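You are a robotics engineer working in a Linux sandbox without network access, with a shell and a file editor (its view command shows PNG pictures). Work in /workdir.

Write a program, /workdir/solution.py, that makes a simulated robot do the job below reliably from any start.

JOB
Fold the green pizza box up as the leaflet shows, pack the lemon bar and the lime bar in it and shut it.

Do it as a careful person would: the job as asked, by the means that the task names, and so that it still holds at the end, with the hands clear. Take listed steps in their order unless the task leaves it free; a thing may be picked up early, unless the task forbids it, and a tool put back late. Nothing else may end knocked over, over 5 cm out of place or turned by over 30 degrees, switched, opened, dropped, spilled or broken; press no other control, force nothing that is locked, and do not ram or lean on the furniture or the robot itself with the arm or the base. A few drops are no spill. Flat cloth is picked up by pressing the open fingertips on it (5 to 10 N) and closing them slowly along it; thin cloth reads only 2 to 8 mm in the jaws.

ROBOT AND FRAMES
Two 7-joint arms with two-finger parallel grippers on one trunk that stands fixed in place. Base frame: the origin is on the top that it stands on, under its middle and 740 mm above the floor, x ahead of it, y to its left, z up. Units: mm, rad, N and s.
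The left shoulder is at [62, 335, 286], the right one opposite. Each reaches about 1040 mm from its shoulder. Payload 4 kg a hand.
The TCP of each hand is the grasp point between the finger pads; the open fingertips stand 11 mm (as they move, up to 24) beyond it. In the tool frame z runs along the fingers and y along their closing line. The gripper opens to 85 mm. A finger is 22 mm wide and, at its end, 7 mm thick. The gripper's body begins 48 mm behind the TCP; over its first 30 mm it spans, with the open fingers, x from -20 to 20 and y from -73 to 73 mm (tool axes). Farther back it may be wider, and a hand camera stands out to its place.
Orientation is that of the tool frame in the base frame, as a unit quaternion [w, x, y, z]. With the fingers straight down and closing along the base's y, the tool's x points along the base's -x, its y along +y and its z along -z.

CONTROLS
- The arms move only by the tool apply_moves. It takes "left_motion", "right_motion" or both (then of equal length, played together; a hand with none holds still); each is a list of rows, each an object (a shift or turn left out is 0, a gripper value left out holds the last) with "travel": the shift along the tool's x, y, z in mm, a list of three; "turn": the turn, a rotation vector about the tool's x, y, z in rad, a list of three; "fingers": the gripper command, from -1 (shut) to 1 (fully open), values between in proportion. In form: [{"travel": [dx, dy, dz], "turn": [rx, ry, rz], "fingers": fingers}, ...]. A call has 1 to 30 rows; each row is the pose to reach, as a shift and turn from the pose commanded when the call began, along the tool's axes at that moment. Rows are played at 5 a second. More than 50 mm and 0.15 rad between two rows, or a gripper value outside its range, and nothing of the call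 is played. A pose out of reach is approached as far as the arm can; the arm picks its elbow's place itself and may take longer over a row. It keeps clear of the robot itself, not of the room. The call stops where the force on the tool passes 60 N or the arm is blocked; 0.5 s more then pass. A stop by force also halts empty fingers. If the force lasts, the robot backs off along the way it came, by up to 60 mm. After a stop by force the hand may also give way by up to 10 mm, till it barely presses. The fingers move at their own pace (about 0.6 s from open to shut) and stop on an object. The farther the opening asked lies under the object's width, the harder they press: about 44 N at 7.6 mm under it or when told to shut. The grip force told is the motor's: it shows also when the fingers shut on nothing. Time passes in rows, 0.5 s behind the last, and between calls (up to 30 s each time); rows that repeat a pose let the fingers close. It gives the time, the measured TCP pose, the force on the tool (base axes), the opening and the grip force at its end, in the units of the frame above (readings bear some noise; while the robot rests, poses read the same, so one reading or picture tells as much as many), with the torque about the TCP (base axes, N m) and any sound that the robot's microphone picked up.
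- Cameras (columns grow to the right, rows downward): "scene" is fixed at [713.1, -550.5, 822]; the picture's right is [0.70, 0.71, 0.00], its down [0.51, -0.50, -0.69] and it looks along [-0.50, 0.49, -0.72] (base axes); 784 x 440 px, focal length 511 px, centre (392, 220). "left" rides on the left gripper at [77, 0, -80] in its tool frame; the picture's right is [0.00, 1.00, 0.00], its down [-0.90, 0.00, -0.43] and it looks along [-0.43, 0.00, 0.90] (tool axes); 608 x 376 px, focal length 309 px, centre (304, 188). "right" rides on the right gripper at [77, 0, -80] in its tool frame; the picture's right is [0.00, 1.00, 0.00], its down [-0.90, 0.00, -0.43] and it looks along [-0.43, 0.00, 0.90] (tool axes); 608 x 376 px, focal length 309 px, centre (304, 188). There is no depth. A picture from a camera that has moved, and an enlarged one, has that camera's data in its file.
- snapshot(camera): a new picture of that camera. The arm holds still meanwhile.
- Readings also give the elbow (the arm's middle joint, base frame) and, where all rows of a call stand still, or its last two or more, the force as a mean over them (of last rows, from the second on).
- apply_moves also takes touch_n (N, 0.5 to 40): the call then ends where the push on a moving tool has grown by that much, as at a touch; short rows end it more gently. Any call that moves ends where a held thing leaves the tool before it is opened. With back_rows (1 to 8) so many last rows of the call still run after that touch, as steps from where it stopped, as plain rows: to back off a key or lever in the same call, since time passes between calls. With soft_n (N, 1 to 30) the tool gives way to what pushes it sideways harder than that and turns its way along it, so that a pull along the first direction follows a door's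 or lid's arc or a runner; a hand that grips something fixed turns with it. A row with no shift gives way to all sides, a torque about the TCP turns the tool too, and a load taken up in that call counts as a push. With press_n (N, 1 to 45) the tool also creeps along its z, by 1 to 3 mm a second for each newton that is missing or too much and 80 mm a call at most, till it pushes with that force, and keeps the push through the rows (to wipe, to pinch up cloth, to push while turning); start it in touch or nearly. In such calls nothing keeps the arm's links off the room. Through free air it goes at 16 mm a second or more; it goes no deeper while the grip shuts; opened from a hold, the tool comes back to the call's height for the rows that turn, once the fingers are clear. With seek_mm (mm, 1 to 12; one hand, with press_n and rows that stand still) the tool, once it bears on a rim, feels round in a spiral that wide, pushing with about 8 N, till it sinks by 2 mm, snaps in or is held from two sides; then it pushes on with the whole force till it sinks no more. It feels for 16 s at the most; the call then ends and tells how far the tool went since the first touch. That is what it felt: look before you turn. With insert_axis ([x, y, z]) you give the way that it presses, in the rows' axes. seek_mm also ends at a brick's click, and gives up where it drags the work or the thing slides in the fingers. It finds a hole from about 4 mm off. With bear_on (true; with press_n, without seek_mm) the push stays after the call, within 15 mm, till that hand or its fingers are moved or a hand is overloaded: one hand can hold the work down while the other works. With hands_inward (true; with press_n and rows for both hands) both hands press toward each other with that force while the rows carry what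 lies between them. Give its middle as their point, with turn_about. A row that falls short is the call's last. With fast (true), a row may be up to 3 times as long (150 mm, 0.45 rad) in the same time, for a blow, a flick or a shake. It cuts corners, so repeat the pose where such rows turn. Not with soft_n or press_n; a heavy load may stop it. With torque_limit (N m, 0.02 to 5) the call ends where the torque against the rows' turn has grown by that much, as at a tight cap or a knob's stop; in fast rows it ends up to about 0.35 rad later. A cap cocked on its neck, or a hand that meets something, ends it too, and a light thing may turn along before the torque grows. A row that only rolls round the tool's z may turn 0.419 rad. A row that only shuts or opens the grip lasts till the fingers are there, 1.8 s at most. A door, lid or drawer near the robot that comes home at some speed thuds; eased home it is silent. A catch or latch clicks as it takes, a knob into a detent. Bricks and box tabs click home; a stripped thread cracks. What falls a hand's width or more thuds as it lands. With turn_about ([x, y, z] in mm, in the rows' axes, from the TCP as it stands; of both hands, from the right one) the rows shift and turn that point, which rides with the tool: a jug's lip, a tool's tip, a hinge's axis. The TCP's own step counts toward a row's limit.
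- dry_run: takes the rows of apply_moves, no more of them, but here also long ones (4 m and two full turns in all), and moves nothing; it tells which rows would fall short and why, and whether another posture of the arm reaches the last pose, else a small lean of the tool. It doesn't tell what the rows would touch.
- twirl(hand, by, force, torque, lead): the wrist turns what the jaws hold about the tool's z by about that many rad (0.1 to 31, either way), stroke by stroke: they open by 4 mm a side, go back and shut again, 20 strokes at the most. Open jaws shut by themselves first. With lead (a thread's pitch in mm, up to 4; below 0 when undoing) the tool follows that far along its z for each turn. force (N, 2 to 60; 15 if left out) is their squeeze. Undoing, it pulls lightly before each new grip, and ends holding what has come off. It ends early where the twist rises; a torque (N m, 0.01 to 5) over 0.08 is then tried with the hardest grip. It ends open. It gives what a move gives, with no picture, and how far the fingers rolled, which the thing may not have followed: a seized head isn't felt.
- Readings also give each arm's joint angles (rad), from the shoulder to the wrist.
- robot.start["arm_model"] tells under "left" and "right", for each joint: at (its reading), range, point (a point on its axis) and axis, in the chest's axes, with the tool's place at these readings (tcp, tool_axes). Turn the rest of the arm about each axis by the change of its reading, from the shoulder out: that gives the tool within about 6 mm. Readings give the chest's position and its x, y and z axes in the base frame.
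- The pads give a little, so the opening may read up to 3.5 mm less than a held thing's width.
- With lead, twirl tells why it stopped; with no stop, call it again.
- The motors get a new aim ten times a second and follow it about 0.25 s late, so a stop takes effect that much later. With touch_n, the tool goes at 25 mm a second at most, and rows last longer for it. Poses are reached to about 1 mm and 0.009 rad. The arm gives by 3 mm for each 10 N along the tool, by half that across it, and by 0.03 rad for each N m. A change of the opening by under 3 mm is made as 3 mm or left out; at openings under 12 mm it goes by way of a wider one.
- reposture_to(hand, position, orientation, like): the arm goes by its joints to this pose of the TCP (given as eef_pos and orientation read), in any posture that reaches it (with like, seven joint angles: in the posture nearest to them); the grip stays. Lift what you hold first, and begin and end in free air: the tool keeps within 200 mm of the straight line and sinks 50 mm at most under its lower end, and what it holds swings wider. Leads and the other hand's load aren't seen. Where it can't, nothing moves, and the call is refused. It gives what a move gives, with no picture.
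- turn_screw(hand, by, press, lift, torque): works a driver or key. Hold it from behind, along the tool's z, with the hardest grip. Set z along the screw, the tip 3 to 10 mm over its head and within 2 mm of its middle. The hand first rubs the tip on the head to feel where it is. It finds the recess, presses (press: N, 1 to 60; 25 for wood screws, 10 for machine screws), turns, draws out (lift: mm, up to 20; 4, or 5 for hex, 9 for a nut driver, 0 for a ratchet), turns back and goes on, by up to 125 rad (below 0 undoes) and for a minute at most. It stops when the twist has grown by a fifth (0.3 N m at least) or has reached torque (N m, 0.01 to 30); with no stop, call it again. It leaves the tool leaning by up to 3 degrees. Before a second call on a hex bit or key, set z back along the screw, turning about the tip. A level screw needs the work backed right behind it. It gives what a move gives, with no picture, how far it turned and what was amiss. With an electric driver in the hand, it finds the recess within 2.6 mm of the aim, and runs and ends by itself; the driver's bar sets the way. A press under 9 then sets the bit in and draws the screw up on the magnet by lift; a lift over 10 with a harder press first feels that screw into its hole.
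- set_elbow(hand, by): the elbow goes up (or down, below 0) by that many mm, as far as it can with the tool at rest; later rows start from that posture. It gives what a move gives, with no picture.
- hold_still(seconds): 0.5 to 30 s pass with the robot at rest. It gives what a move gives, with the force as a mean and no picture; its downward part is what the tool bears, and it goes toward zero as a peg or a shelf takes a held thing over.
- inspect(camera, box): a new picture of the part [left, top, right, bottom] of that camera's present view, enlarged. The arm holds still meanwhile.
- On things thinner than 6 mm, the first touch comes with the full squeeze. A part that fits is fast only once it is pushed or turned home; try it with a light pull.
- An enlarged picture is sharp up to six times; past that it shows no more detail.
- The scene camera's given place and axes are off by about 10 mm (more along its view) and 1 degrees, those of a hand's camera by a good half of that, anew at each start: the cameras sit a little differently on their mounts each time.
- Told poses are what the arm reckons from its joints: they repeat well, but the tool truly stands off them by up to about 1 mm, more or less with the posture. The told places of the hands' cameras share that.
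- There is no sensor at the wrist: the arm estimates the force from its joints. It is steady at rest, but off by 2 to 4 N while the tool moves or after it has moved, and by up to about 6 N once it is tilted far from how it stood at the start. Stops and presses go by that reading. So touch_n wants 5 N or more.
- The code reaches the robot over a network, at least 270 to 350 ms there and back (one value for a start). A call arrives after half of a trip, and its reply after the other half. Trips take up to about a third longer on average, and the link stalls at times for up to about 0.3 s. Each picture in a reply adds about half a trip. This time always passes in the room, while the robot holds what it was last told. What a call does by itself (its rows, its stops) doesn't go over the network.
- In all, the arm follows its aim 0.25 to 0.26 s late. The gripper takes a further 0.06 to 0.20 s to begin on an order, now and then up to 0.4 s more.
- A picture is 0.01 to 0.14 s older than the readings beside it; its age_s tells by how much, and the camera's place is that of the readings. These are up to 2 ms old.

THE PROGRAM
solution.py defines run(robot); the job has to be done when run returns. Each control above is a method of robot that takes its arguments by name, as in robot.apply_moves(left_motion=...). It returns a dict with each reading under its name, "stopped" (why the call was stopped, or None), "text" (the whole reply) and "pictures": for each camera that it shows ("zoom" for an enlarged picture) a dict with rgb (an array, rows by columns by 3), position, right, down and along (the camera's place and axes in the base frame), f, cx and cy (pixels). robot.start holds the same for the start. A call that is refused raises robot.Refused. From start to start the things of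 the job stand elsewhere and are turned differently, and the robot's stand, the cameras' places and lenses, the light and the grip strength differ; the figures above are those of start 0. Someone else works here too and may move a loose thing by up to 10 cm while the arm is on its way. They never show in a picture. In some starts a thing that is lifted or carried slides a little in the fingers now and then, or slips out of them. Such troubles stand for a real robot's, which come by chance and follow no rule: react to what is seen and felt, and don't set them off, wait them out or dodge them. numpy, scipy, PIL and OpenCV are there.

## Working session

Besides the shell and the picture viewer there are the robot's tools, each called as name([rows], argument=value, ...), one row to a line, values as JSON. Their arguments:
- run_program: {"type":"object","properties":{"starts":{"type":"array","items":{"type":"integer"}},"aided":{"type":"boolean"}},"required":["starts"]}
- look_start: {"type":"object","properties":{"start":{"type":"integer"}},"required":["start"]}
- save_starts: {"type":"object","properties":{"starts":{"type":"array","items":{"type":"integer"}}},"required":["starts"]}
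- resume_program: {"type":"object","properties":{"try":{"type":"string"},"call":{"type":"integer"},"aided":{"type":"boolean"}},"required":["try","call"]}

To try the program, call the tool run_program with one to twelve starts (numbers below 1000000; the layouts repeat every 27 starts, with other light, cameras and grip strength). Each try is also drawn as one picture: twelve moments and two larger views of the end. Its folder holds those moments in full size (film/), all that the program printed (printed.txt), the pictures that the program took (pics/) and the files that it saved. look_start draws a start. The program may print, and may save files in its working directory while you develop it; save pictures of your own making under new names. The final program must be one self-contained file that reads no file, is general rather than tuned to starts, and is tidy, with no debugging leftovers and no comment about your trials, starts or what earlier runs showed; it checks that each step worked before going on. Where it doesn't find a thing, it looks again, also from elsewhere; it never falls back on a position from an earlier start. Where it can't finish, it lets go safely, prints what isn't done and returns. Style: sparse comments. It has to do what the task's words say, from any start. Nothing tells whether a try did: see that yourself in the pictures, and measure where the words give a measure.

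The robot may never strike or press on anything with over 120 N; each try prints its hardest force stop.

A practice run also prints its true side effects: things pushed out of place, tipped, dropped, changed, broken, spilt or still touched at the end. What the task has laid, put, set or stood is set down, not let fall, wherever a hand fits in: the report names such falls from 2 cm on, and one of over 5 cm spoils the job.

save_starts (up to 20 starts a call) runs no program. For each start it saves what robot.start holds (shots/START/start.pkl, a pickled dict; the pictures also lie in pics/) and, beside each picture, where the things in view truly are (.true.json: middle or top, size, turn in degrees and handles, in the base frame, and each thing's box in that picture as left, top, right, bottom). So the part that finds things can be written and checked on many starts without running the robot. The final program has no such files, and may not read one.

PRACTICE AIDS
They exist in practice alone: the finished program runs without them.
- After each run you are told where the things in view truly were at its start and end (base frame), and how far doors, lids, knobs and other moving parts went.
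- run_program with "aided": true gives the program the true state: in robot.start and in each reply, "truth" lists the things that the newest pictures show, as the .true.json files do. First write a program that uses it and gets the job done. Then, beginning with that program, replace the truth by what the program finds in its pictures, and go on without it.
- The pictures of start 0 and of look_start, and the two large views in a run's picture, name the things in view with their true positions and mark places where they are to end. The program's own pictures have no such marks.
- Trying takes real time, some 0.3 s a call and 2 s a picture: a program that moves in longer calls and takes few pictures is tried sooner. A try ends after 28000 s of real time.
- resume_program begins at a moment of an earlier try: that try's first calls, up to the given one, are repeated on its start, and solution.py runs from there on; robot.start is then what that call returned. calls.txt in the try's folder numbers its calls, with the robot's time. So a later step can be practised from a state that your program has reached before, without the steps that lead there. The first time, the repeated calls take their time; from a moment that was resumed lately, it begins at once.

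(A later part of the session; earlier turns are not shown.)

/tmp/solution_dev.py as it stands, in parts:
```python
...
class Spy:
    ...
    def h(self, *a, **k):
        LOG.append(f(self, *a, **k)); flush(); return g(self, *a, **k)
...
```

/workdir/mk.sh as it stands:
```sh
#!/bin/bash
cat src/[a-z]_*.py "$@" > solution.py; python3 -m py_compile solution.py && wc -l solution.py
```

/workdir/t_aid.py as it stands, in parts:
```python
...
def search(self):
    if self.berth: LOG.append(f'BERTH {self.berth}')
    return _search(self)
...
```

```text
truly, at the end (base frame, mm): green pizza box middle [166.0, 95.0, 2.0], turned -168.0 degrees; green pizza box inside top [166.0, 93.0, 3.0], turned -168.0 degrees; green pizza box lid middle [167.0, 90.0, 50.0], turned to 91.2 degrees (shut 90.0, open 0.0); green pizza box back wall middle [183.0, 15.0, 27.0], turned to 90.5 degrees (shut 90.0, open 0.0); green pizza box right lid wing middle [95.0, 78.0, 30.0], turned to 87.9 degrees (shut 90.0, open 0.0); green pizza box left lid wing middle [237.0, 108.0, 30.0], turned to 88.0 degrees (shut 90.0, open 0.0); green pizza box right side middle [91.0, 79.0, 27.0], turned to 89.7 degrees (shut 90.0, open 0.0); green pizza box left side middle [241.0, 110.0, 27.0], turned to 89.9 degrees (shut 90.0, open 0.0); green pizza box wall top middle [150.0, 171.0, 53.0], turned to 78.9 degrees (shut 90.0, open 0.0); green pizza box lid flap middle [152.0, 161.0, 27.0], turned to 99.8 degrees (shut 90.0, open 0.0); green pizza box inner wall middle [150.0, 168.0, 29.0], turned to 100.2 degrees (shut 90.0, open 0.0); green pizza box front wall middle [149.0, 175.0, 27.0], turned to 89.6 degrees (shut 90.0, open 0.0); green pizza box right front ear middle [103.0, 161.0, 27.0],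 turned to 89.6 degrees (shut 90.0, open 0.0)
truly, parts that move: green pizza box left lid wing turns from 90 (shut) to 0 (open) degrees: 0 at the start, -0.1 to 103.7 on the way, 88 at the end; green pizza box lid flap turns from 90 (shut) to 0 (open) degrees: 0 at the start, 0 to 170.2 on the way, 99.8 at the end; green pizza box inner wall turns from 90 (shut) to 0 (open) degrees: 0 at the start, 0 to 114.2 on the way, 100.2 at the end; green pizza box left side turns from 90 (shut) to 0 (open) degrees: -0 at the start, -0 to 158.9 on the way, 89.9 at the end; green pizza box left back ear turns from 90 (shut) to 0 (open) degrees: 0 at the start, -72 to 161 on the way, 91.9 at the end; green pizza box back wall turns from 90 (shut) to 0 (open) degrees: -0 at the start, -3.6 to 90.5 on the way, 90.5 at the end; green pizza box left front ear turns from 90 (shut) to 0 (open) degrees: -0 at the start, -72 to 159.3 on the way, 89.6 at the end; green pizza box front wall turns from 90 (shut) to 0 (open) degrees: -0 at the start, -0 to 90.6 on the way, 89.6 at the end
The box is folded, holds both bars and is shut.

start 226: the program ran to its end; ended at 865 s after 443 calls; force stops 0; side effects: none; picture: runs/106_start226/film.png
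truly, at the start (base frame, mm): green pizza box middle [206.0, -179.0, 2.0], turned -163.0 degrees; lemon bar middle [149.0, 112.0, 10.0], turned -126.0 degrees; green pizza box inside top [206.0, -180.0, 3.0], turned -163.0 degrees; lime bar middle [20.0, 144.0, 10.0], turned 136.0 degrees; green pizza box left lid wing middle [356.0, -354.0, 2.0], turned to 0.0 degrees (shut 90.0, open 0.0); green pizza box left back ear middle [335.0, -250.0, 2.0], turned to 0.0 degrees (shut 90.0, open 0.0); green pizza box left front ear middle [271.0, -46.0, 2.0], turned to -0.0 degrees (shut 90.0, open 0.0); green pizza box inner wall middle [157.0, -21.0, 2.0], turned to -0.0 degrees (shut 90.0, open 0.0); green pizza box left side middle [303.0, -148.0, 2.0], turned to -0.0 degrees (shut 90.0, open 0.0); green pizza box lid middle [268.0, -378.0, 2.0], turned to -0.0 degrees (shut 90.0, open 0.0); green pizza box wall top middle [165.0, -48.0, 2.0], turned to -0.0 degrees (shut 90.0, open 0.0); green pizza box front wall middle [174.0, -76.0, 2.0], turned to -0.0 degrees (shut 90.0, open 0.0); green pizza box back wall middle [237.0, -281.0, 2.0], turned to -0.0 degrees (shut 90.0, open 0.0); green pizza box lid flap middle [296.0, -471.0, 2.0], turned to 0.0 degrees (shut 90.0, open 0.0)
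truly, at the end (base frame, mm): green pizza box inside top [210.0, 95.0, 3.0], turned -180.0 degrees; green pizza box lid middle [210.0, 92.0, 51.0], turned to 91.0 degrees (shut 90.0, open 0.0); green pizza box back wall middle [210.0, 15.0, 27.0], turned to 90.5 degrees (shut 90.0, open 0.0); green pizza box right lid wing middle [138.0, 95.0, 31.0], turned to 87.9 degrees (shut 90.0, open 0.0); green pizza box right side middle [134.0, 97.0, 27.0], turned to 89.8 degrees (shut 90.0, open 0.0); green pizza box wall top middle [210.0, 175.0, 53.0], turned to 79.6 degrees (shut 90.0, open 0.0); green pizza box left lid wing middle [283.0, 95.0, 31.0], turned to 87.9 degrees (shut 90.0, open 0.0); green pizza box left side middle [287.0, 97.0, 27.0], turned to 89.8 degrees (shut 90.0, open 0.0); green pizza box lid flap middle [210.0, 164.0, 28.0], turned to 100.7 degrees (shut 90.0, open 0.0); green pizza box inner wall middle [210.0, 171.0, 29.0], turned to 99.5 degrees (shut 90.0, open 0.0); green pizza box front wall middle [210.0, 178.0, 27.0], turned to 89.5 degrees (shut 90.0, open 0.0)
truly, parts that move: green pizza box left lid wing turns from 90 (shut) to 0 (open) degrees: 0 at the start, -0.1 to 105.4 on the way, 87.9 at the end; green pizza box left back ear turns from 90 (shut) to 0 (open) degrees: 0 at the start, -68.2 to 160 on the way, 91.3 at the end; green pizza box left front ear turns from 90 (shut) to 0 (open) degrees: -0 at the start, -68.2 to 158.4 on the way, 89.6 at the end; green pizza box inner wall turns from 90 (shut) to 0 (open) degrees: -0 at the start, -0 to 114.8 on the way, 99.5 at the end; green pizza box left side turns from 90 (shut) to 0 (open) degrees: -0 at the start, -0.1 to 157.8 on the way, 89.8 at the end; green pizza box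 lid turns from 90 (shut) to 0 (open) degrees: -0 at the start, -0.8 to 91 on the way, 91 at the end; green pizza box wall top turns from 90 (shut) to 0 (open) degrees: -0 at the start, -0 to 80.7 on the way, 79.6 at the end; green pizza box front wall turns from 90 (shut) to 0 (open) degrees: -0 at the start, -0.2 to 90.6 on the way, 89.5 at the end
The box is folded, holds both bars and is shut.

start 228: the program ran to its end; ended at 861 s after 435 calls; force stops 0; side effects: none; picture: runs/106_start228/film.png
truly, at the start (base frame, mm): green pizza box middle [188.0, -116.0, 2.0], turned -167.0 degrees; lemon bar middle [226.0, 226.0, 10.0], turned -40.0 degrees; green pizza box inside top [189.0, -117.0, 3.0], turned -167.0 degrees; lime bar middle [115.0, 125.0, 10.0], turned -11.0 degrees; green pizza box left side middle [288.0, -92.0, 2.0], turned to -0.0 degrees (shut 90.0, open 0.0); green pizza box left back ear middle [312.0, -196.0, 2.0], turned to 0.0 degrees (shut 90.0, open 0.0); green pizza box left front ear middle [263.0, 12.0, 2.0], turned to -0.0 degrees (shut 90.0, open 0.0); green pizza box left lid wing middle [326.0, -301.0, 2.0], turned to 0.0 degrees (shut 90.0, open 0.0); green pizza box back wall middle [213.0, -220.0, 2.0], turned to -0.0 degrees (shut 90.0, open 0.0); green pizza box lid middle [236.0, -319.0, 2.0], turned to 0.0 degrees (shut 90.0, open 0.0); green pizza box front wall middle [164.0, -11.0, 2.0], turned to -0.0 degrees (shut 90.0, open 0.0)
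truly, at the end (base frame, mm): green pizza box inside top [232.0, 50.0, 3.0], turned 180.0 degrees; green pizza box lid middle [232.0, 47.0, 50.0], turned to 91.2 degrees (shut 90.0, open 0.0); green pizza box left lid wing middle [305.0, 49.0, 31.0], turned to 88.1 degrees (shut 90.0, open 0.0); green pizza box left side middle [308.0, 51.0, 27.0], turned to 90.7 degrees (shut 90.0, open 0.0); green pizza box wall top middle [232.0, 130.0, 53.0], turned to 79.5 degrees (shut 90.0, open 0.0); green pizza box inner wall middle [232.0, 126.0, 29.0], turned to 99.5 degrees (shut 90.0, open 0.0); green pizza box front wall middle [233.0, 133.0, 27.0], turned to 89.5 degrees (shut 90.0, open 0.0); green pizza box back wall middle [232.0, -30.0, 27.0], turned to 90.5 degrees (shut 90.0, open 0.0); green pizza box right lid wing middle [159.0, 50.0, 31.0], turned to 87.9 degrees (shut 90.0, open 0.0); green pizza box right side middle [156.0, 52.0, 27.0], turned to 89.8 degrees (shut 90.0, open 0.0)
truly, parts that move: green pizza box left side turns from 90 (shut) to 0 (open) degrees: -0 at the start, -0 to 157.7 on the way, 90.7 at the end; green pizza box left back ear turns from 90 (shut) to 0 (open) degrees: 0 at the start, -68.1 to 157.5 on the way, 90 at the end; green pizza box left front ear turns from 90 (shut) to 0 (open) degrees: -0 at the start, -68.1 to 157.4 on the way, 89.6 at the end; green pizza box left lid wing turns from 90 (shut) to 0 (open) degrees: 0 at the start, -0.1 to 105 on the way, 88.1 at the end; green pizza box back wall turns from 90 (shut) to 0 (open) degrees: -0 at the start, -2.9 to 90.5 on the way, 90.5 at the end; green pizza box lid turns from 90 (shut) to 0 (open) degrees: 0 at the start, -0.7 to 91.2 on the way, 91.2 at the end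; green pizza box front wall turns from 90 (shut) to 0 (open) degrees: -0 at the start, -0.2 to 90 on the way, 89.5 at the end; green pizza box right back ear turns from 90 (shut) to 0 (open) degrees: 0 at the start, -57 to 153.4 on the way, 89.8 at the end
The box is folded, holds both bars and is shut.

start 231: the program ran to its end; ended at 834 s after 440 calls; force stops 0; side effects: none; picture: runs/106_start231/film.png
truly, at the start (base frame, mm): green pizza box middle [217.0, 118.0, 2.0], turned 17.0 degrees; lemon bar middle [22.0, -172.0, 10.0], turned -178.0 degrees; green pizza box inside top [216.0, 120.0, 3.0], turned 17.0 degrees; lime bar middle [317.0, -205.0, 10.0], turned 129.0 degrees; leaflet middle [467.0, 216.0, 133.0], turned -87.0 degrees; loaf tin middle [495.0, -280.0, 35.0], turned -84.0 degrees; green pizza box right side middle [315.0, 148.0, 2.0], turned to -0.0 degrees (shut 90.0, open 0.0); green pizza box right front ear middle [346.0, 45.0, 2.0], turned to -0.0 degrees (shut 90.0, open 0.0); green pizza box right back ear middle [284.0, 250.0, 2.0], turned to 0.0 degrees (shut 90.0, open 0.0); green pizza box front wall middle [248.0, 15.0, 2.0], turned to -0.0 degrees (shut 90.0, open 0.0); green pizza box wall top middle [256.0, -12.0, 2.0], turned to -0.0 degrees (shut 90.0, open 0.0); green pizza box inner wall middle [264.0, -39.0, 2.0], turned to 0.0 degrees (shut 90.0, open 0.0); green pizza box back wall middle [186.0, 221.0, 2.0], turned to -0.0 degrees (shut 90.0, open 0.0); green pizza box right lid wing middle [243.0, 348.0, 2.0], turned to 0.0 degrees (shut 90.0, open 0.0); green pizza box left side middle [119.0, 89.0, 2.0], turned to -0.0 degrees (shut 90.0, open 0.0); green pizza box lid middle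 [156.0, 318.0, 2.0], turned to 0.0 degrees (shut 90.0, open 0.0)
truly, at the end (base frame, mm): green pizza box inside top [181.0, -116.0, 3.0], turned -12.0 degrees; green pizza box lid middle [181.0, -113.0, 50.0], turned to 91.1 degrees (shut 90.0, open 0.0); green pizza box back wall middle [197.0, -38.0, 27.0], turned to 90.5 degrees (shut 90.0, open 0.0); green pizza box left lid wing middle [110.0, -101.0, 31.0], turned to 88.1 degrees (shut 90.0, open 0.0); green pizza box left side middle [106.0, -102.0, 27.0], turned to 90.9 degrees (shut 90.0, open 0.0); green pizza box right lid wing middle [252.0, -131.0, 31.0], turned to 88.0 degrees (shut 90.0, open 0.0); green pizza box right side middle [255.0, -134.0, 27.0], turned to 90.0 degrees (shut 90.0, open 0.0); green pizza box wall top middle [164.0, -194.0, 53.0], turned to 79.8 degrees (shut 90.0, open 0.0); green pizza box inner wall middle [165.0, -191.0, 29.0], turned to 99.3 degrees (shut 90.0, open 0.0); green pizza box front wall middle [163.0, -198.0, 27.0], turned to 89.5 degrees (shut 90.0, open 0.0); loaf tin middle [495.0, -280.0, 35.0], turned -84.0 degrees; leaflet middle [467.0, 216.0, 133.0], turned -87.0 degrees
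truly, parts that move: green pizza box right side turns from 90 (shut) to 0 (open) degrees: -0 at the start, -0.1 to 158.9 on the way, 90 at the end; green pizza box right front ear turns from 90 (shut) to 0 (open) degrees: -0 at the start, -71.9 to 158 on the way, 89.6 at the end; green pizza box right back ear turns from 90 (shut) to 0 (open) degrees: 0 at the start, -71.8 to 161.5 on the way, 92.3 at the end; green pizza box front wall turns from 90 (shut) to 0 (open) degrees: -0 at the start, -0.2 to 90.1 on the way, 89.5 at the end; green pizza box wall top turns from 90 (shut) to 0 (open) degrees: -0 at the start, -0 to 81.5 on the way, 79.8 at the end; green pizza box inner wall turns from 90 (shut) to 0 (open) degrees: 0 at the start, 0 to 107.4 on the way, 99.3 at the end; green pizza box back wall turns from 90 (shut) to 0 (open) degrees: -0 at the start, -3.8 to 90.5 on the way, 90.5 at the end; green pizza box right lid wing turns from 90 (shut) to 0 (open) degrees: 0 at the start, -0.1 to 105.4 on the way, 88 at the end
The box is folded, holds both bars and is shut.

start 232: the program ran to its end; ended at 1019 s after 525 calls; force stops 0; side effects: none; picture: runs/106_start232/film.png
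truly, at the start (base frame, mm): green pizza box middle [48.0, 151.0, 2.0], turned 2.0 degrees; green pizza box inside top [48.0, 152.0, 3.0], turned 2.0 degrees; lime bar middle [263.0, -208.0, 10.0], turned -58.0 degrees; loaf tin middle [445.0, -230.0, 35.0], turned -84.0 degrees; leaflet middle [357.0, 196.0, 133.0], turned -87.0 degrees; green pizza box right side middle [151.0, 154.0, 2.0], turned to -0.0 degrees (shut 90.0, open 0.0); green pizza box right front ear middle [154.0, 46.0, 2.0], turned to -0.0 degrees (shut 90.0, open 0.0); green pizza box right back ear middle [147.0, 261.0, 2.0], turned to 0.0 degrees (shut 90.0, open 0.0)
truly, at the end (base frame, mm): green pizza box lid middle [182.0, -48.0, 51.0], turned to 91.0 degrees (shut 90.0, open 0.0); green pizza box right lid wing middle [254.0, -36.0, 31.0], turned to 88.0 degrees (shut 90.0, open 0.0); green pizza box right side middle [258.0, -37.0, 27.0], turned to 89.9 degrees (shut 90.0, open 0.0); green pizza box wall top middle [200.0, -130.0, 53.0], turned to 78.9 degrees (shut 90.0, open 0.0); green pizza box back wall middle [166.0, 27.0, 27.0], turned to 90.5 degrees (shut 90.0, open 0.0); green pizza box inner wall middle [199.0, -126.0, 29.0], turned to 100.2 degrees (shut 90.0, open 0.0); green pizza box front wall middle [201.0, -133.0, 27.0], turned to 89.6 degrees (shut 90.0, open 0.0); green pizza box left lid wing middle [112.0, -67.0, 31.0], turned to 87.9 degrees (shut 90.0, open 0.0); green pizza box left side middle [108.0, -69.0, 27.0], turned to 89.7 degrees (shut 90.0, open 0.0); leaflet middle [357.0, 196.0, 133.0], turned -87.0 degrees; loaf tin middle [445.0, -230.0, 35.0], turned -84.0 degrees
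truly, parts that move: green pizza box right side turns from 90 (shut) to 0 (open) degrees: -0 at the start, -0.1 to 154.6 on the way, 89.9 at the end; green pizza box right front ear turns from 90 (shut) to 0 (open) degrees: -0 at the start, -57.9 to 157.6 on the way, 89.6 at the end; green pizza box right back ear turns from 90 (shut) to 0 (open) degrees: 0 at the start, -57.9 to 154.2 on the way, 90 at the end; green pizza box back wall turns from 90 (shut) to 0 (open) degrees: -0 at the start, -3.4 to 90.5 on the way, 90.5 at the end; green pizza box front wall turns from 90 (shut) to 0 (open) degrees: -0 at the start, -0.2 to 90.5 on the way, 89.6 at the end; green pizza box right lid wing turns from 90 (shut) to 0 (open) degrees: 0 at the start, -0.1 to 100.6 on the way, 88 at the end; green pizza box wall top turns from 90 (shut) to 0 (open) degrees: -0 at the start, -0.1 to 80.2 on the way, 78.9 at the end; green pizza box inner wall turns from 90 (shut) to 0 (open) degrees: 0 at the start, 0 to 107.7 on the way, 100.2 at the end
The box is folded, holds both bars and is shut.

start 233: the program ran to its end; ended at 948 s after 502 calls; force stops 0; side effects: none; picture: runs/106_start233/film.png
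truly, at the start (base frame, mm): green pizza box middle [187.0, 111.0, 2.0], turned -3.0 degrees; lemon bar middle [45.0, -147.0, 10.0], turned 51.0 degrees; green pizza box inside top [188.0, 112.0, 3.0], turned -3.0 degrees; lime bar middle [212.0, -126.0, 10.0], turned 83.0 degrees; leaflet middle [428.0, 165.0, 133.0], turned -89.0 degrees; loaf tin middle [445.0, -230.0, 35.0], turned -84.0 degrees; green pizza box right side middle [289.0, 106.0, 2.0], turned to -0.0 degrees (shut 90.0, open 0.0); green pizza box right back ear middle [294.0, 212.0, 2.0], turned to 0.0 degrees (shut 90.0, open 0.0); green pizza box right front ear middle [284.0, -2.0, 2.0], turned to -0.0 degrees (shut 90.0, open 0.0); green pizza box right lid wing middle [289.0, 319.0, 2.0], turned to 0.0 degrees (shut 90.0, open 0.0); green pizza box back wall middle [193.0, 218.0, 2.0], turned to -0.0 degrees (shut 90.0, open 0.0); green pizza box front wall middle [182.0, 4.0, 2.0], turned to -0.0 degrees (shut 90.0, open 0.0); green pizza box wall top middle [181.0, -25.0, 2.0], turned to -0.0 degrees (shut 90.0, open 0.0); green pizza box inner wall middle [179.0, -54.0, 2.0], turned to 0.0 degrees (shut 90.0, open 0.0); green pizza box lid middle [198.0, 320.0, 2.0], turned to 0.0 degrees (shut 90.0, open 0.0)
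truly, at the end (base frame, mm): green pizza box middle [178.0, -96.0, 2.0], turned 0.0 degrees; green pizza box inside top [178.0, -95.0, 3.0], turned 0.0 degrees; green pizza box lid middle [178.0, -92.0, 50.0], turned to 91.1 degrees (shut 90.0, open 0.0); green pizza box back wall middle [179.0, -15.0, 27.0], turned to 90.5 degrees (shut 90.0, open 0.0); green pizza box left lid wing middle [106.0, -94.0, 31.0], turned to 88.0 degrees (shut 90.0, open 0.0); green pizza box right lid wing middle [251.0, -95.0, 31.0], turned to 88.0 degrees (shut 90.0, open 0.0); green pizza box left side middle [102.0, -96.0, 27.0], turned to 89.9 degrees (shut 90.0, open 0.0); green pizza box right side middle [255.0, -96.0, 27.0], turned to 89.9 degrees (shut 90.0, open 0.0); green pizza box wall top middle [178.0, -175.0, 53.0], turned to 79.3 degrees (shut 90.0, open 0.0); green pizza box lid flap middle [178.0, -164.0, 28.0], turned to 100.8 degrees (shut 90.0, open 0.0); green pizza box inner wall middle [178.0, -171.0, 29.0], turned to 99.7 degrees (shut 90.0, open 0.0); green pizza box front wall middle [178.0, -178.0, 27.0], turned to 89.5 degrees (shut 90.0, open 0.0); green pizza box right front ear middle [226.0, -175.0, 27.0], turned to 89.6 degrees (shut 90.0, open 0.0); loaf tin middle [445.0, -230.0, 35.0], turned -84.0 degrees; leaflet middle [428.0, 165.0, 133.0], turned -89.0 degrees
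truly, parts that move: green pizza box right side turns from 90 (shut) to 0 (open) degrees: -0 at the start, -0.1 to 158.8 on the way, 89.9 at the end; green pizza box right back ear turns from 90 (shut) to 0 (open) degrees: 0 at the start, -71.6 to 161 on the way, 92.3 at the end; green pizza box right front ear turns from 90 (shut) to 0 (open) degrees: -0 at the start, -71.6 to 161.9 on the way, 89.6 at the end; green pizza box right lid wing turns from 90 (shut) to 0 (open) degrees: 0 at the start, -0.1 to 103.2 on the way, 88 at the end; green pizza box back wall turns from 90 (shut) to 0 (open) degrees: -0 at the start, -3.1 to 90.5 on the way, 90.5 at the end; green pizza box front wall turns from 90 (shut) to 0 (open) degrees: -0 at the start, -0.2 to 90.5 on the way, 89.5 at the end; green pizza box wall top turns from 90 (shut) to 0 (open) degrees: -0 at the start, -0.1 to 80.9 on the way, 79.3 at the end; green pizza box inner wall turns from 90 (shut) to 0 (open) degrees: 0 at the start, 0 to 107.5 on the way, 99.7 at the end
The box is folded, holds both bars and is shut.

start 235: the program ran to its end; ended at 970 s after 510 calls; force stops 0; side effects: none; picture: runs/106_start235/film.png
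truly, at the start (base frame, mm): green pizza box middle [161.0, 138.0, 2.0], turned -3.0 degrees; lemon bar middle [216.0, -281.0, 10.0], turned 22.0 degrees; lime bar middle [42.0, -147.0, 10.0], turned 68.0 degrees; loaf tin middle [495.0, -280.0, 35.0], turned -84.0 degrees; leaflet middle [430.0, 244.0, 133.0], turned -93.0 degrees; green pizza box right front ear middle [256.0, 24.0, 2.0], turned to -0.0 degrees (shut 90.0, open 0.0); green pizza box right side middle [263.0, 131.0, 2.0], turned to -0.0 degrees (shut 90.0, open 0.0); green pizza box front wall middle [154.0, 30.0, 2.0], turned to -0.0 degrees (shut 90.0, open 0.0); green pizza box right back ear middle [269.0, 238.0, 2.0], turned to 0.0 degrees (shut 90.0, open 0.0); green pizza box wall top middle [153.0, 2.0, 2.0], turned to -0.0 degrees (shut 90.0, open 0.0); green pizza box inner wall middle [151.0, -27.0, 2.0], turned to 0.0 degrees (shut 90.0, open 0.0); green pizza box back wall middle [167.0, 245.0, 2.0], turned to -0.0 degrees (shut 90.0, open 0.0); green pizza box right lid wing middle [265.0, 344.0, 2.0], turned to 0.0 degrees (shut 90.0, open 0.0); green pizza box left side middle [59.0, 144.0, 2.0], turned to -0.0 degrees (shut 90.0, open 0.0); green pizza box lid middle [173.0, 346.0, 2.0], turned to 0.0 degrees (shut 90.0, open 0.0); green pizza box left back ear middle [65.0, 250.0, 2.0], turned to 0.0 degrees (shut 90.0, open 0.0)
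truly, at the end (base frame, mm): green pizza box inside top [199.0, -117.0, 3.0], turned -1.0 degrees; green pizza box back wall middle [199.0, -37.0, 27.0], turned to 90.4 degrees (shut 90.0, open 0.0); green pizza box lid middle [199.0, -114.0, 50.0], turned to 91.4 degrees (shut 90.0, open 0.0); green pizza box right lid wing middle [271.0, -117.0, 30.0], turned to 88.0 degrees (shut 90.0, open 0.0); green pizza box right side middle [275.0, -119.0, 27.0], turned to 90.6 degrees (shut 90.0, open 0.0); green pizza box left lid wing middle [126.0, -116.0, 30.0], turned to 87.9 degrees (shut 90.0, open 0.0); green pizza box left side middle [122.0, -118.0, 27.0], turned to 89.4 degrees (shut 90.0, open 0.0); green pizza box wall top middle [198.0, -197.0, 53.0], turned to 80.0 degrees (shut 90.0, open 0.0); green pizza box lid flap middle [198.0, -185.0, 27.0], turned to 101.2 degrees (shut 90.0, open 0.0); green pizza box inner wall middle [198.0, -193.0, 29.0], turned to 99.1 degrees (shut 90.0, open 0.0); green pizza box front wall middle [198.0, -200.0, 27.0], turned to 89.5 degrees (shut 90.0, open 0.0); leaflet middle [430.0, 244.0, 133.0], turned -93.0 degrees; loaf tin middle [495.0, -280.0, 35.0], turned -84.0 degrees
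truly, parts that move: green pizza box right front ear turns from 90 (shut) to 0 (open) degrees: -0 at the start, -71.3 to 160.6 on the way, 89.6 at the end; green pizza box right side turns from 90 (shut) to 0 (open) degrees: -0 at the start, -0.1 to 158.7 on the way, 90.6 at the end; green pizza box front wall turns from 90 (shut) to 0 (open) degrees: -0 at the start, -0.2 to 90.6 on the way, 89.5 at the end; green pizza box right back ear turns from 90 (shut) to 0 (open) degrees: 0 at the start, -71.2 to 155 on the way, 90 at the end; green pizza box wall top turns from 90 (shut) to 0 (open) degrees: -0 at the start, -0 to 80.8 on the way, 80 at the end; green pizza box inner wall turns from 90 (shut) to 0 (open) degrees: 0 at the start, 0 to 104.8 on the way, 99.1 at the end; green pizza box back wall turns from 90 (shut) to 0 (open) degrees: -0 at the start, -4.1 to 90.5 on the way, 90.4 at the end; green pizza box right lid wing turns from 90 (shut) to 0 (open) degrees: 0 at the start, -0.1 to 106.5 on the way, 88 at the end
The box is folded, holds both bars and is shut.

start 239: the program ran to its end; ended at 904 s after 480 calls; force stops 0; side effects: none; picture: runs/106_start239/film.png
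truly, at the start (base frame, mm): green pizza box middle [179.0, 78.0, 2.0], turned 36.0 degrees; lemon bar middle [-1.0, -163.0, 10.0], turned 154.0 degrees; green pizza box inside top [178.0, 79.0, 3.0], turned 36.0 degrees; lime bar middle [140.0, -189.0, 10.0], turned 177.0 degrees; leaflet middle [477.0, 81.0, 133.0], turned -91.0 degrees; loaf tin middle [495.0, -280.0, 35.0], turned -84.0 degrees; green pizza box right front ear middle [324.0, 50.0, 2.0], turned to -0.0 degrees (shut 90.0, open 0.0); green pizza box inner wall middle [275.0, -56.0, 2.0], turned to 0.0 degrees (shut 90.0, open 0.0); green pizza box wall top middle [258.0, -33.0, 2.0], turned to -0.0 degrees (shut 90.0, open 0.0); green pizza box front wall middle [241.0, -10.0, 2.0], turned to -0.0 degrees (shut 90.0, open 0.0); green pizza box right side middle [262.0, 137.0, 2.0], turned to -0.0 degrees (shut 90.0, open 0.0)
truly, at the end (base frame, mm): green pizza box inside top [167.0, -71.0, 3.0], turned -1.0 degrees; green pizza box lid middle [167.0, -68.0, 50.0], turned to 91.3 degrees (shut 90.0, open 0.0); green pizza box left lid wing middle [94.0, -70.0, 30.0], turned to 88.1 degrees (shut 90.0, open 0.0); green pizza box left side middle [91.0, -72.0, 27.0], turned to 91.0 degrees (shut 90.0, open 0.0); green pizza box right lid wing middle [239.0, -72.0, 30.0], turned to 87.9 degrees (shut 90.0, open 0.0); green pizza box right side middle [243.0, -74.0, 27.0], turned to 89.8 degrees (shut 90.0, open 0.0); green pizza box back wall middle [168.0, 9.0, 27.0], turned to 90.5 degrees (shut 90.0, open 0.0); green pizza box wall top middle [165.0, -151.0, 53.0], turned to 79.7 degrees (shut 90.0, open 0.0); green pizza box right back ear middle [216.0, 3.0, 27.0], turned to 93.4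 degrees (shut 90.0, open 0.0); green pizza box lid flap middle [166.0, -140.0, 27.0], turned to 101.4 degrees (shut 90.0, open 0.0); green pizza box inner wall middle [165.0, -148.0, 29.0], turned to 99.3 degrees (shut 90.0, open 0.0); green pizza box front wall middle [165.0, -155.0, 27.0], turned to 89.5 degrees (shut 90.0, open 0.0); leaflet middle [477.0, 81.0, 133.0], turned -91.0 degrees; loaf tin middle [495.0, -280.0, 35.0], turned -84.0 degrees
truly, parts that move: green pizza box right front ear turns from 90 (shut) to 0 (open) degrees: -0 at the start, -71.1 to 156.9 on the way, 89.6 at the end; green pizza box inner wall turns from 90 (shut) to 0 (open) degrees: 0 at the start, 0 to 103.1 on the way, 99.3 at the end; green pizza box wall top turns from 90 (shut) to 0 (open) degrees: -0 at the start, -0 to 80.2 on the way, 79.7 at the end; green pizza box front wall turns from 90 (shut) to 0 (open) degrees: -0 at the start, -0.2 to 90.5 on the way, 89.5 at the end; green pizza box right side turns from 90 (shut) to 0 (open) degrees: -0 at the start, -0.1 to 158.6 on the way, 89.8 at the end; green pizza box right back ear turns from 90 (shut) to 0 (open) degrees: 0 at the start, -71.1 to 163 on the way, 93.4 at the end; green pizza box back wall turns from 90 (shut) to 0 (open) degrees: -0 at the start, -4.2 to 90.5 on the way, 90.5 at the end; green pizza box right lid wing turns from 90 (shut) to 0 (open) degrees: 0 at the start, -0.1 to 97.1 on the way, 87.9 at the end
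The box is folded, holds both bars and is shut.

start 241: the program ran to its end; ended at 1418 s after 804 calls; force stops 0; side effects: none; picture: runs/106_start241/film.png
truly, at the start (base frame, mm): green pizza box middle [148.0, -166.0, 2.0], turned -165.0 degrees; lemon bar middle [259.0, 112.0, 10.0], turned 108.0 degrees; green pizza box inside top [149.0, -168.0, 3.0], turned -165.0 degrees; green pizza box left back ear middle [274.0, -244.0, 2.0], turned to 0.0 degrees (shut 90.0, open 0.0); green pizza box left lid wing middle [291.0, -348.0, 2.0], turned to 0.0 degrees (shut 90.0, open 0.0); green pizza box left front ear middle [220.0, -36.0, 2.0], turned to -0.0 degrees (shut 90.0, open 0.0); green pizza box left side middle [247.0, -140.0, 2.0], turned to -0.0 degrees (shut 90.0, open 0.0); green pizza box lid middle [202.0, -369.0, 2.0], turned to 0.0 degrees (shut 90.0, open 0.0); green pizza box back wall middle [176.0, -270.0, 2.0], turned to -0.0 degrees (shut 90.0, open 0.0); green pizza box lid flap middle [227.0, -463.0, 2.0], turned to 0.0 degrees (shut 90.0, open 0.0); green pizza box inner wall middle [106.0, -7.0, 2.0], turned to 0.0 degrees (shut 90.0, open 0.0); green pizza box wall top middle [114.0, -35.0, 2.0], turned to -0.0 degrees (shut 90.0, open 0.0); green pizza box front wall middle [121.0, -63.0, 2.0], turned to -0.0 degrees (shut 90.0, open 0.0)
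truly, at the end (base frame, mm): green pizza box inside top [213.0, 93.0, 3.0], turned -179.0 degrees; green pizza box back wall middle [214.0, 14.0, 27.0], turned to 90.5 degrees (shut 90.0, open 0.0); green pizza box lid middle [213.0, 91.0, 50.0], turned to 91.4 degrees (shut 90.0, open 0.0); green pizza box left lid wing middle [286.0, 94.0, 30.0], turned to 88.0 degrees (shut 90.0, open 0.0); green pizza box left side middle [290.0, 96.0, 27.0], turned to 89.9 degrees (shut 90.0, open 0.0); green pizza box right lid wing middle [141.0, 92.0, 30.0], turned to 88.0 degrees (shut 90.0, open 0.0); green pizza box right side middle [137.0, 94.0, 27.0], turned to 89.8 degrees (shut 90.0, open 0.0); green pizza box wall top middle [213.0, 174.0, 53.0], turned to 80.0 degrees (shut 90.0, open 0.0); green pizza box inner wall middle [213.0, 170.0, 29.0], turned to 99.0 degrees (shut 90.0, open 0.0); green pizza box front wall middle [213.0, 177.0, 27.0], turned to 89.5 degrees (shut 90.0, open 0.0)
truly, parts that move: green pizza box left back ear turns from 90 (shut) to 0 (open) degrees: 0 at the start, -68.7 to 157.8 on the way, 90.1 at the end; green pizza box left lid wing turns from 90 (shut) to 0 (open) degrees: 0 at the start, -0.1 to 101.5 on the way, 88 at the end; green pizza box left front ear turns from 90 (shut) to 0 (open) degrees: -0 at the start, -68.7 to 156.9 on the way, 89.6 at the end; green pizza box left side turns from 90 (shut) to 0 (open) degrees: -0 at the start, -0.1 to 157.9 on the way, 89.9 at the end; green pizza box lid turns from 90 (shut) to 0 (open) degrees: 0 at the start, -0.7 to 91.4 on the way, 91.4 at the end; green pizza box back wall turns from 90 (shut) to 0 (open) degrees: -0 at the start, -3.2 to 90.5 on the way, 90.5 at the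 end; green pizza box lid flap turns from 90 (shut) to 0 (open) degrees: 0 at the start, 0 to 171 on the way, 100.4 at the end; green pizza box inner wall turns from 90 (shut) to 0 (open) degrees: 0 at the start, 0 to 113.1 on the way, 99 at the end
The box is folded, holds both bars and is shut.
```

View /workdir/runs/106_start241/film.png

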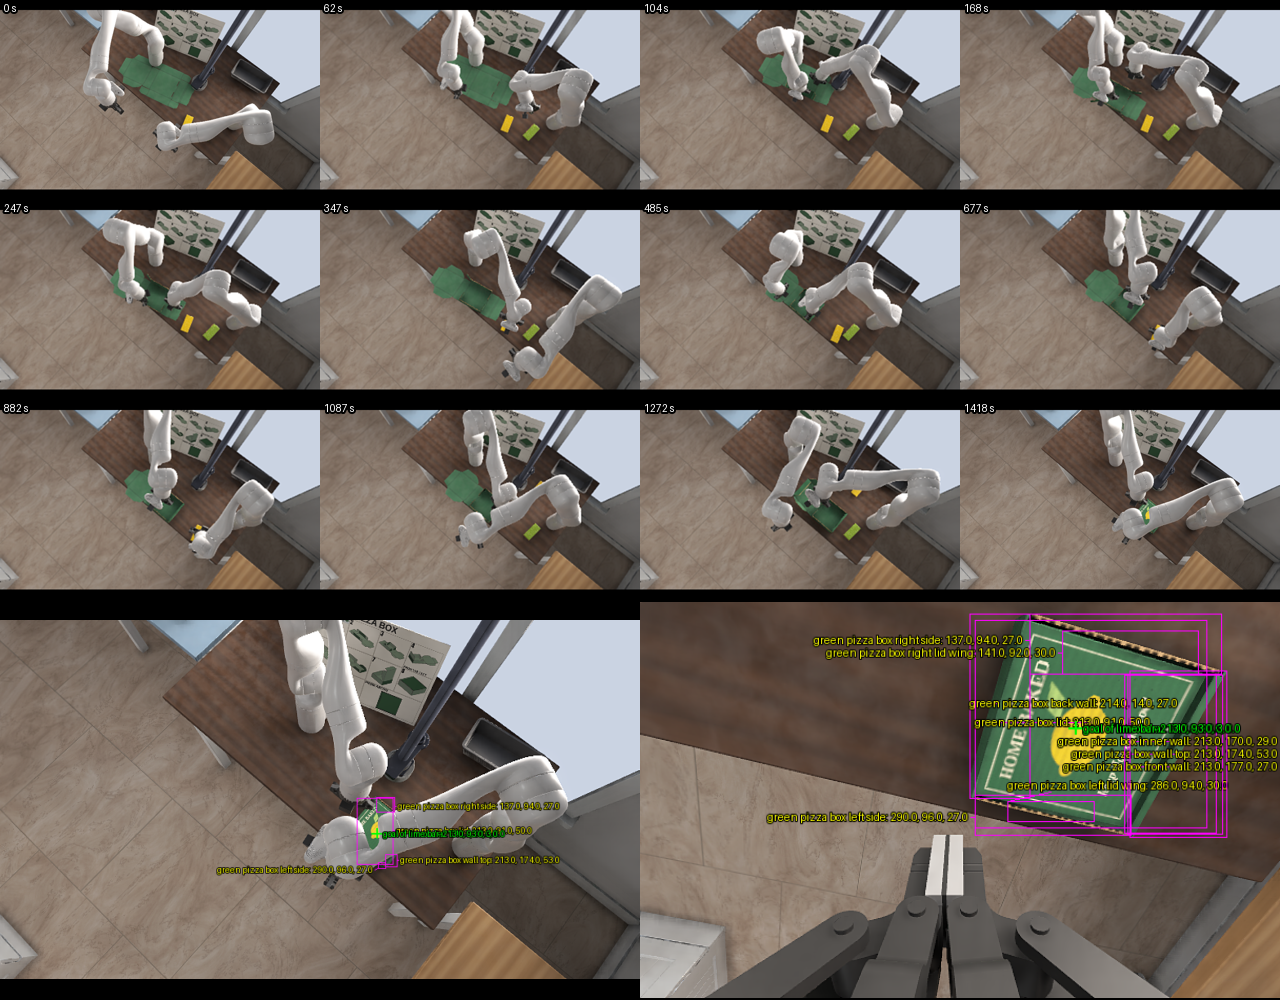

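```bash
cd /workdir && ls runs/106_start241 | head -20; ls runs/106_start241/film | head -30; ls runs/106_start241/pics | wc -l; ls runs/106_start241/pics | tail -12; cat runs/106_start241/printed.txt; tail -5 runs/106_start241/calls.txt | cut -c1-200; cp solution.py final_106.txt; cp -r src src_bak7
```

```text
calls.txt
film
film.png
pics
printed.txt
solution.py
00_0s.png
01_62s.png
02_104s.png
03_168s.png
04_247s.png
05_347s.png
06_485s.png
07_677s.png
08_882s.png
09_1087s.png
10_1272s.png
11_1418s.png
530
846_left.json
846_left.png
847_right.json
847_right.png
851_left.json
851_left.png
852_right.json
852_right.png
861_left.json
861_left.png
862_right.json
862_right.png
The box is folded, holds both bars and is shut.
800 1414.0 s apply_moves
801 1414.4 s dry_run
802 1416.6 s apply_moves
803 1416.9 s snapshot
804 1417.3 s snapshot
```

```bash
cd /workdir && cat > chk.py <<'EOF'
import sys, glob, cv2, numpy as np, re
pre = sys.argv[1]
tiles = []
for d in sorted(glob.glob(f'runs/{pre}*')):
    fs = sorted(glob.glob(d + '/pics/*_left.png') + glob.glob(d + '/pics/*_right.png'), key=lambda f: int(re.search(r'/(\d+)_[a-z]+\.png', f).group(1)))[-26:]
    sc = []
    for f in fs:
        im = cv2.imread(f); h = cv2.cvtColor(im, cv2.COLOR_BGR2HSV).astype(int)
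        ye = ((h[..., 0] > 15) & (h[..., 0] < 30) & (h[..., 1] > 130) & (h[..., 2] > 110)).sum()
        li = ((h[..., 0] > 32) & (h[..., 0] < 47) & (h[..., 1] > 120) & (h[..., 2] > 80)).sum()
        sc.append(min(ye, li))
    ok = [i for i, s in enumerate(sc) if s > 0.35 * max(sc)]
    i = ok[-1] if len(sys.argv) > 2 else int(np.argmax(sc))
    im = cv2.resize(cv2.imread(fs[i]), (426, 263))
    cv2.putText(im, d.split('start')[1] + ' ' + fs[i].split('/')[-1][:-4] + f' ({i - len(fs)})', (4, 18), 0, 0.6, (0, 0, 255), 2)
    tiles.append(im)
while len(tiles) % 3: tiles.append(np.zeros_like(tiles[0]))
cv2.imwrite('v/chk.png', np.vstack([np.hstack(tiles[i:i + 3]) for i in range(0, len(tiles), 3)]))
EOF
python3 chk.py 106 last
```

```text
(no output)
```

View /workdir/v/chk.png

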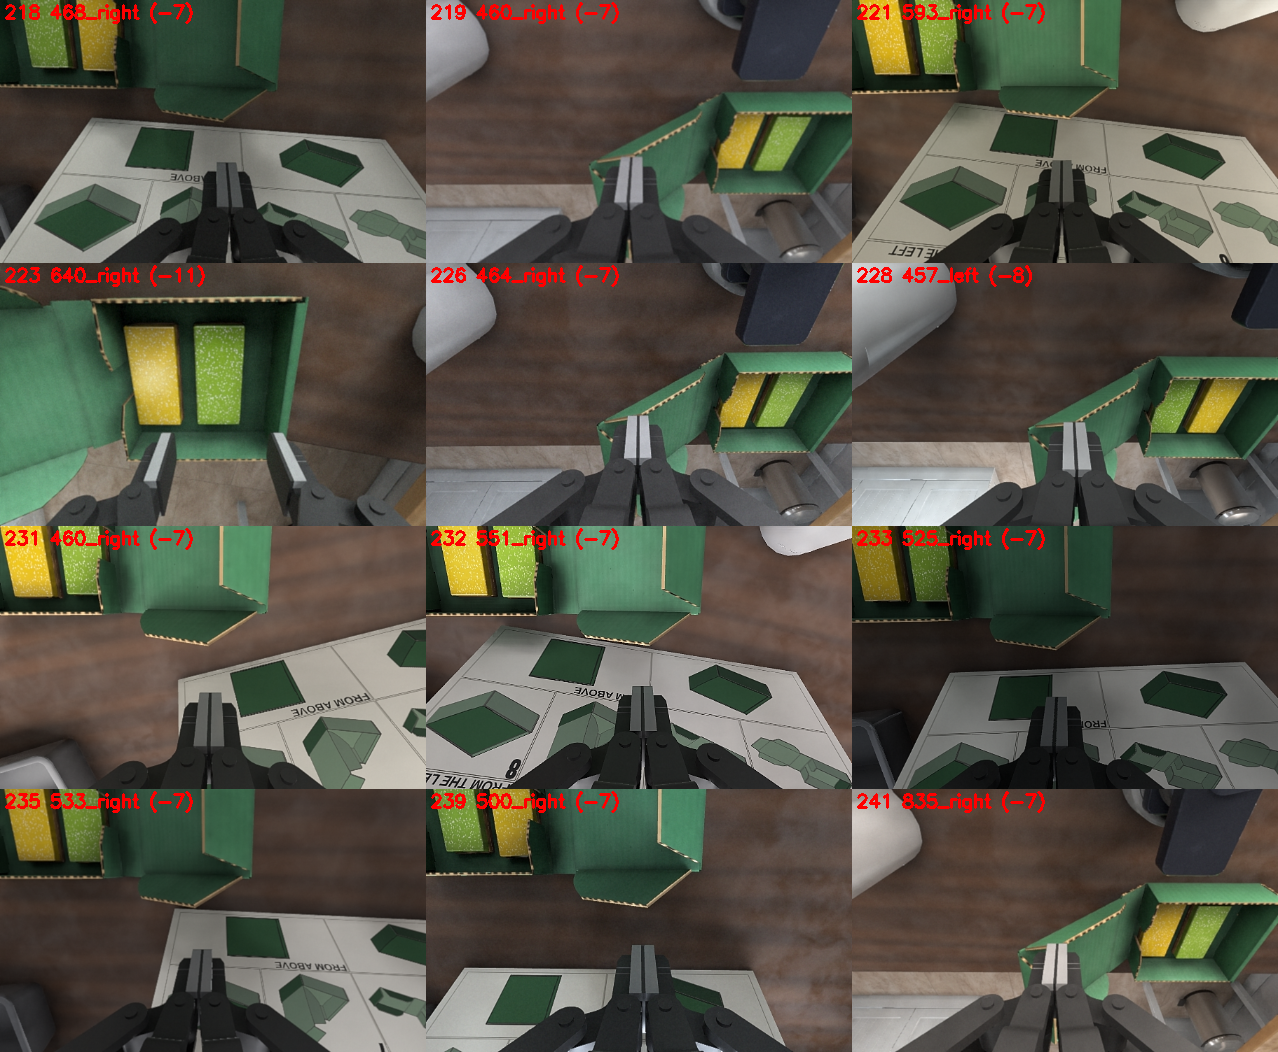

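```bash
cd /workdir && ./mk.sh t_aid.py
```

```text
2365 solution.py
```

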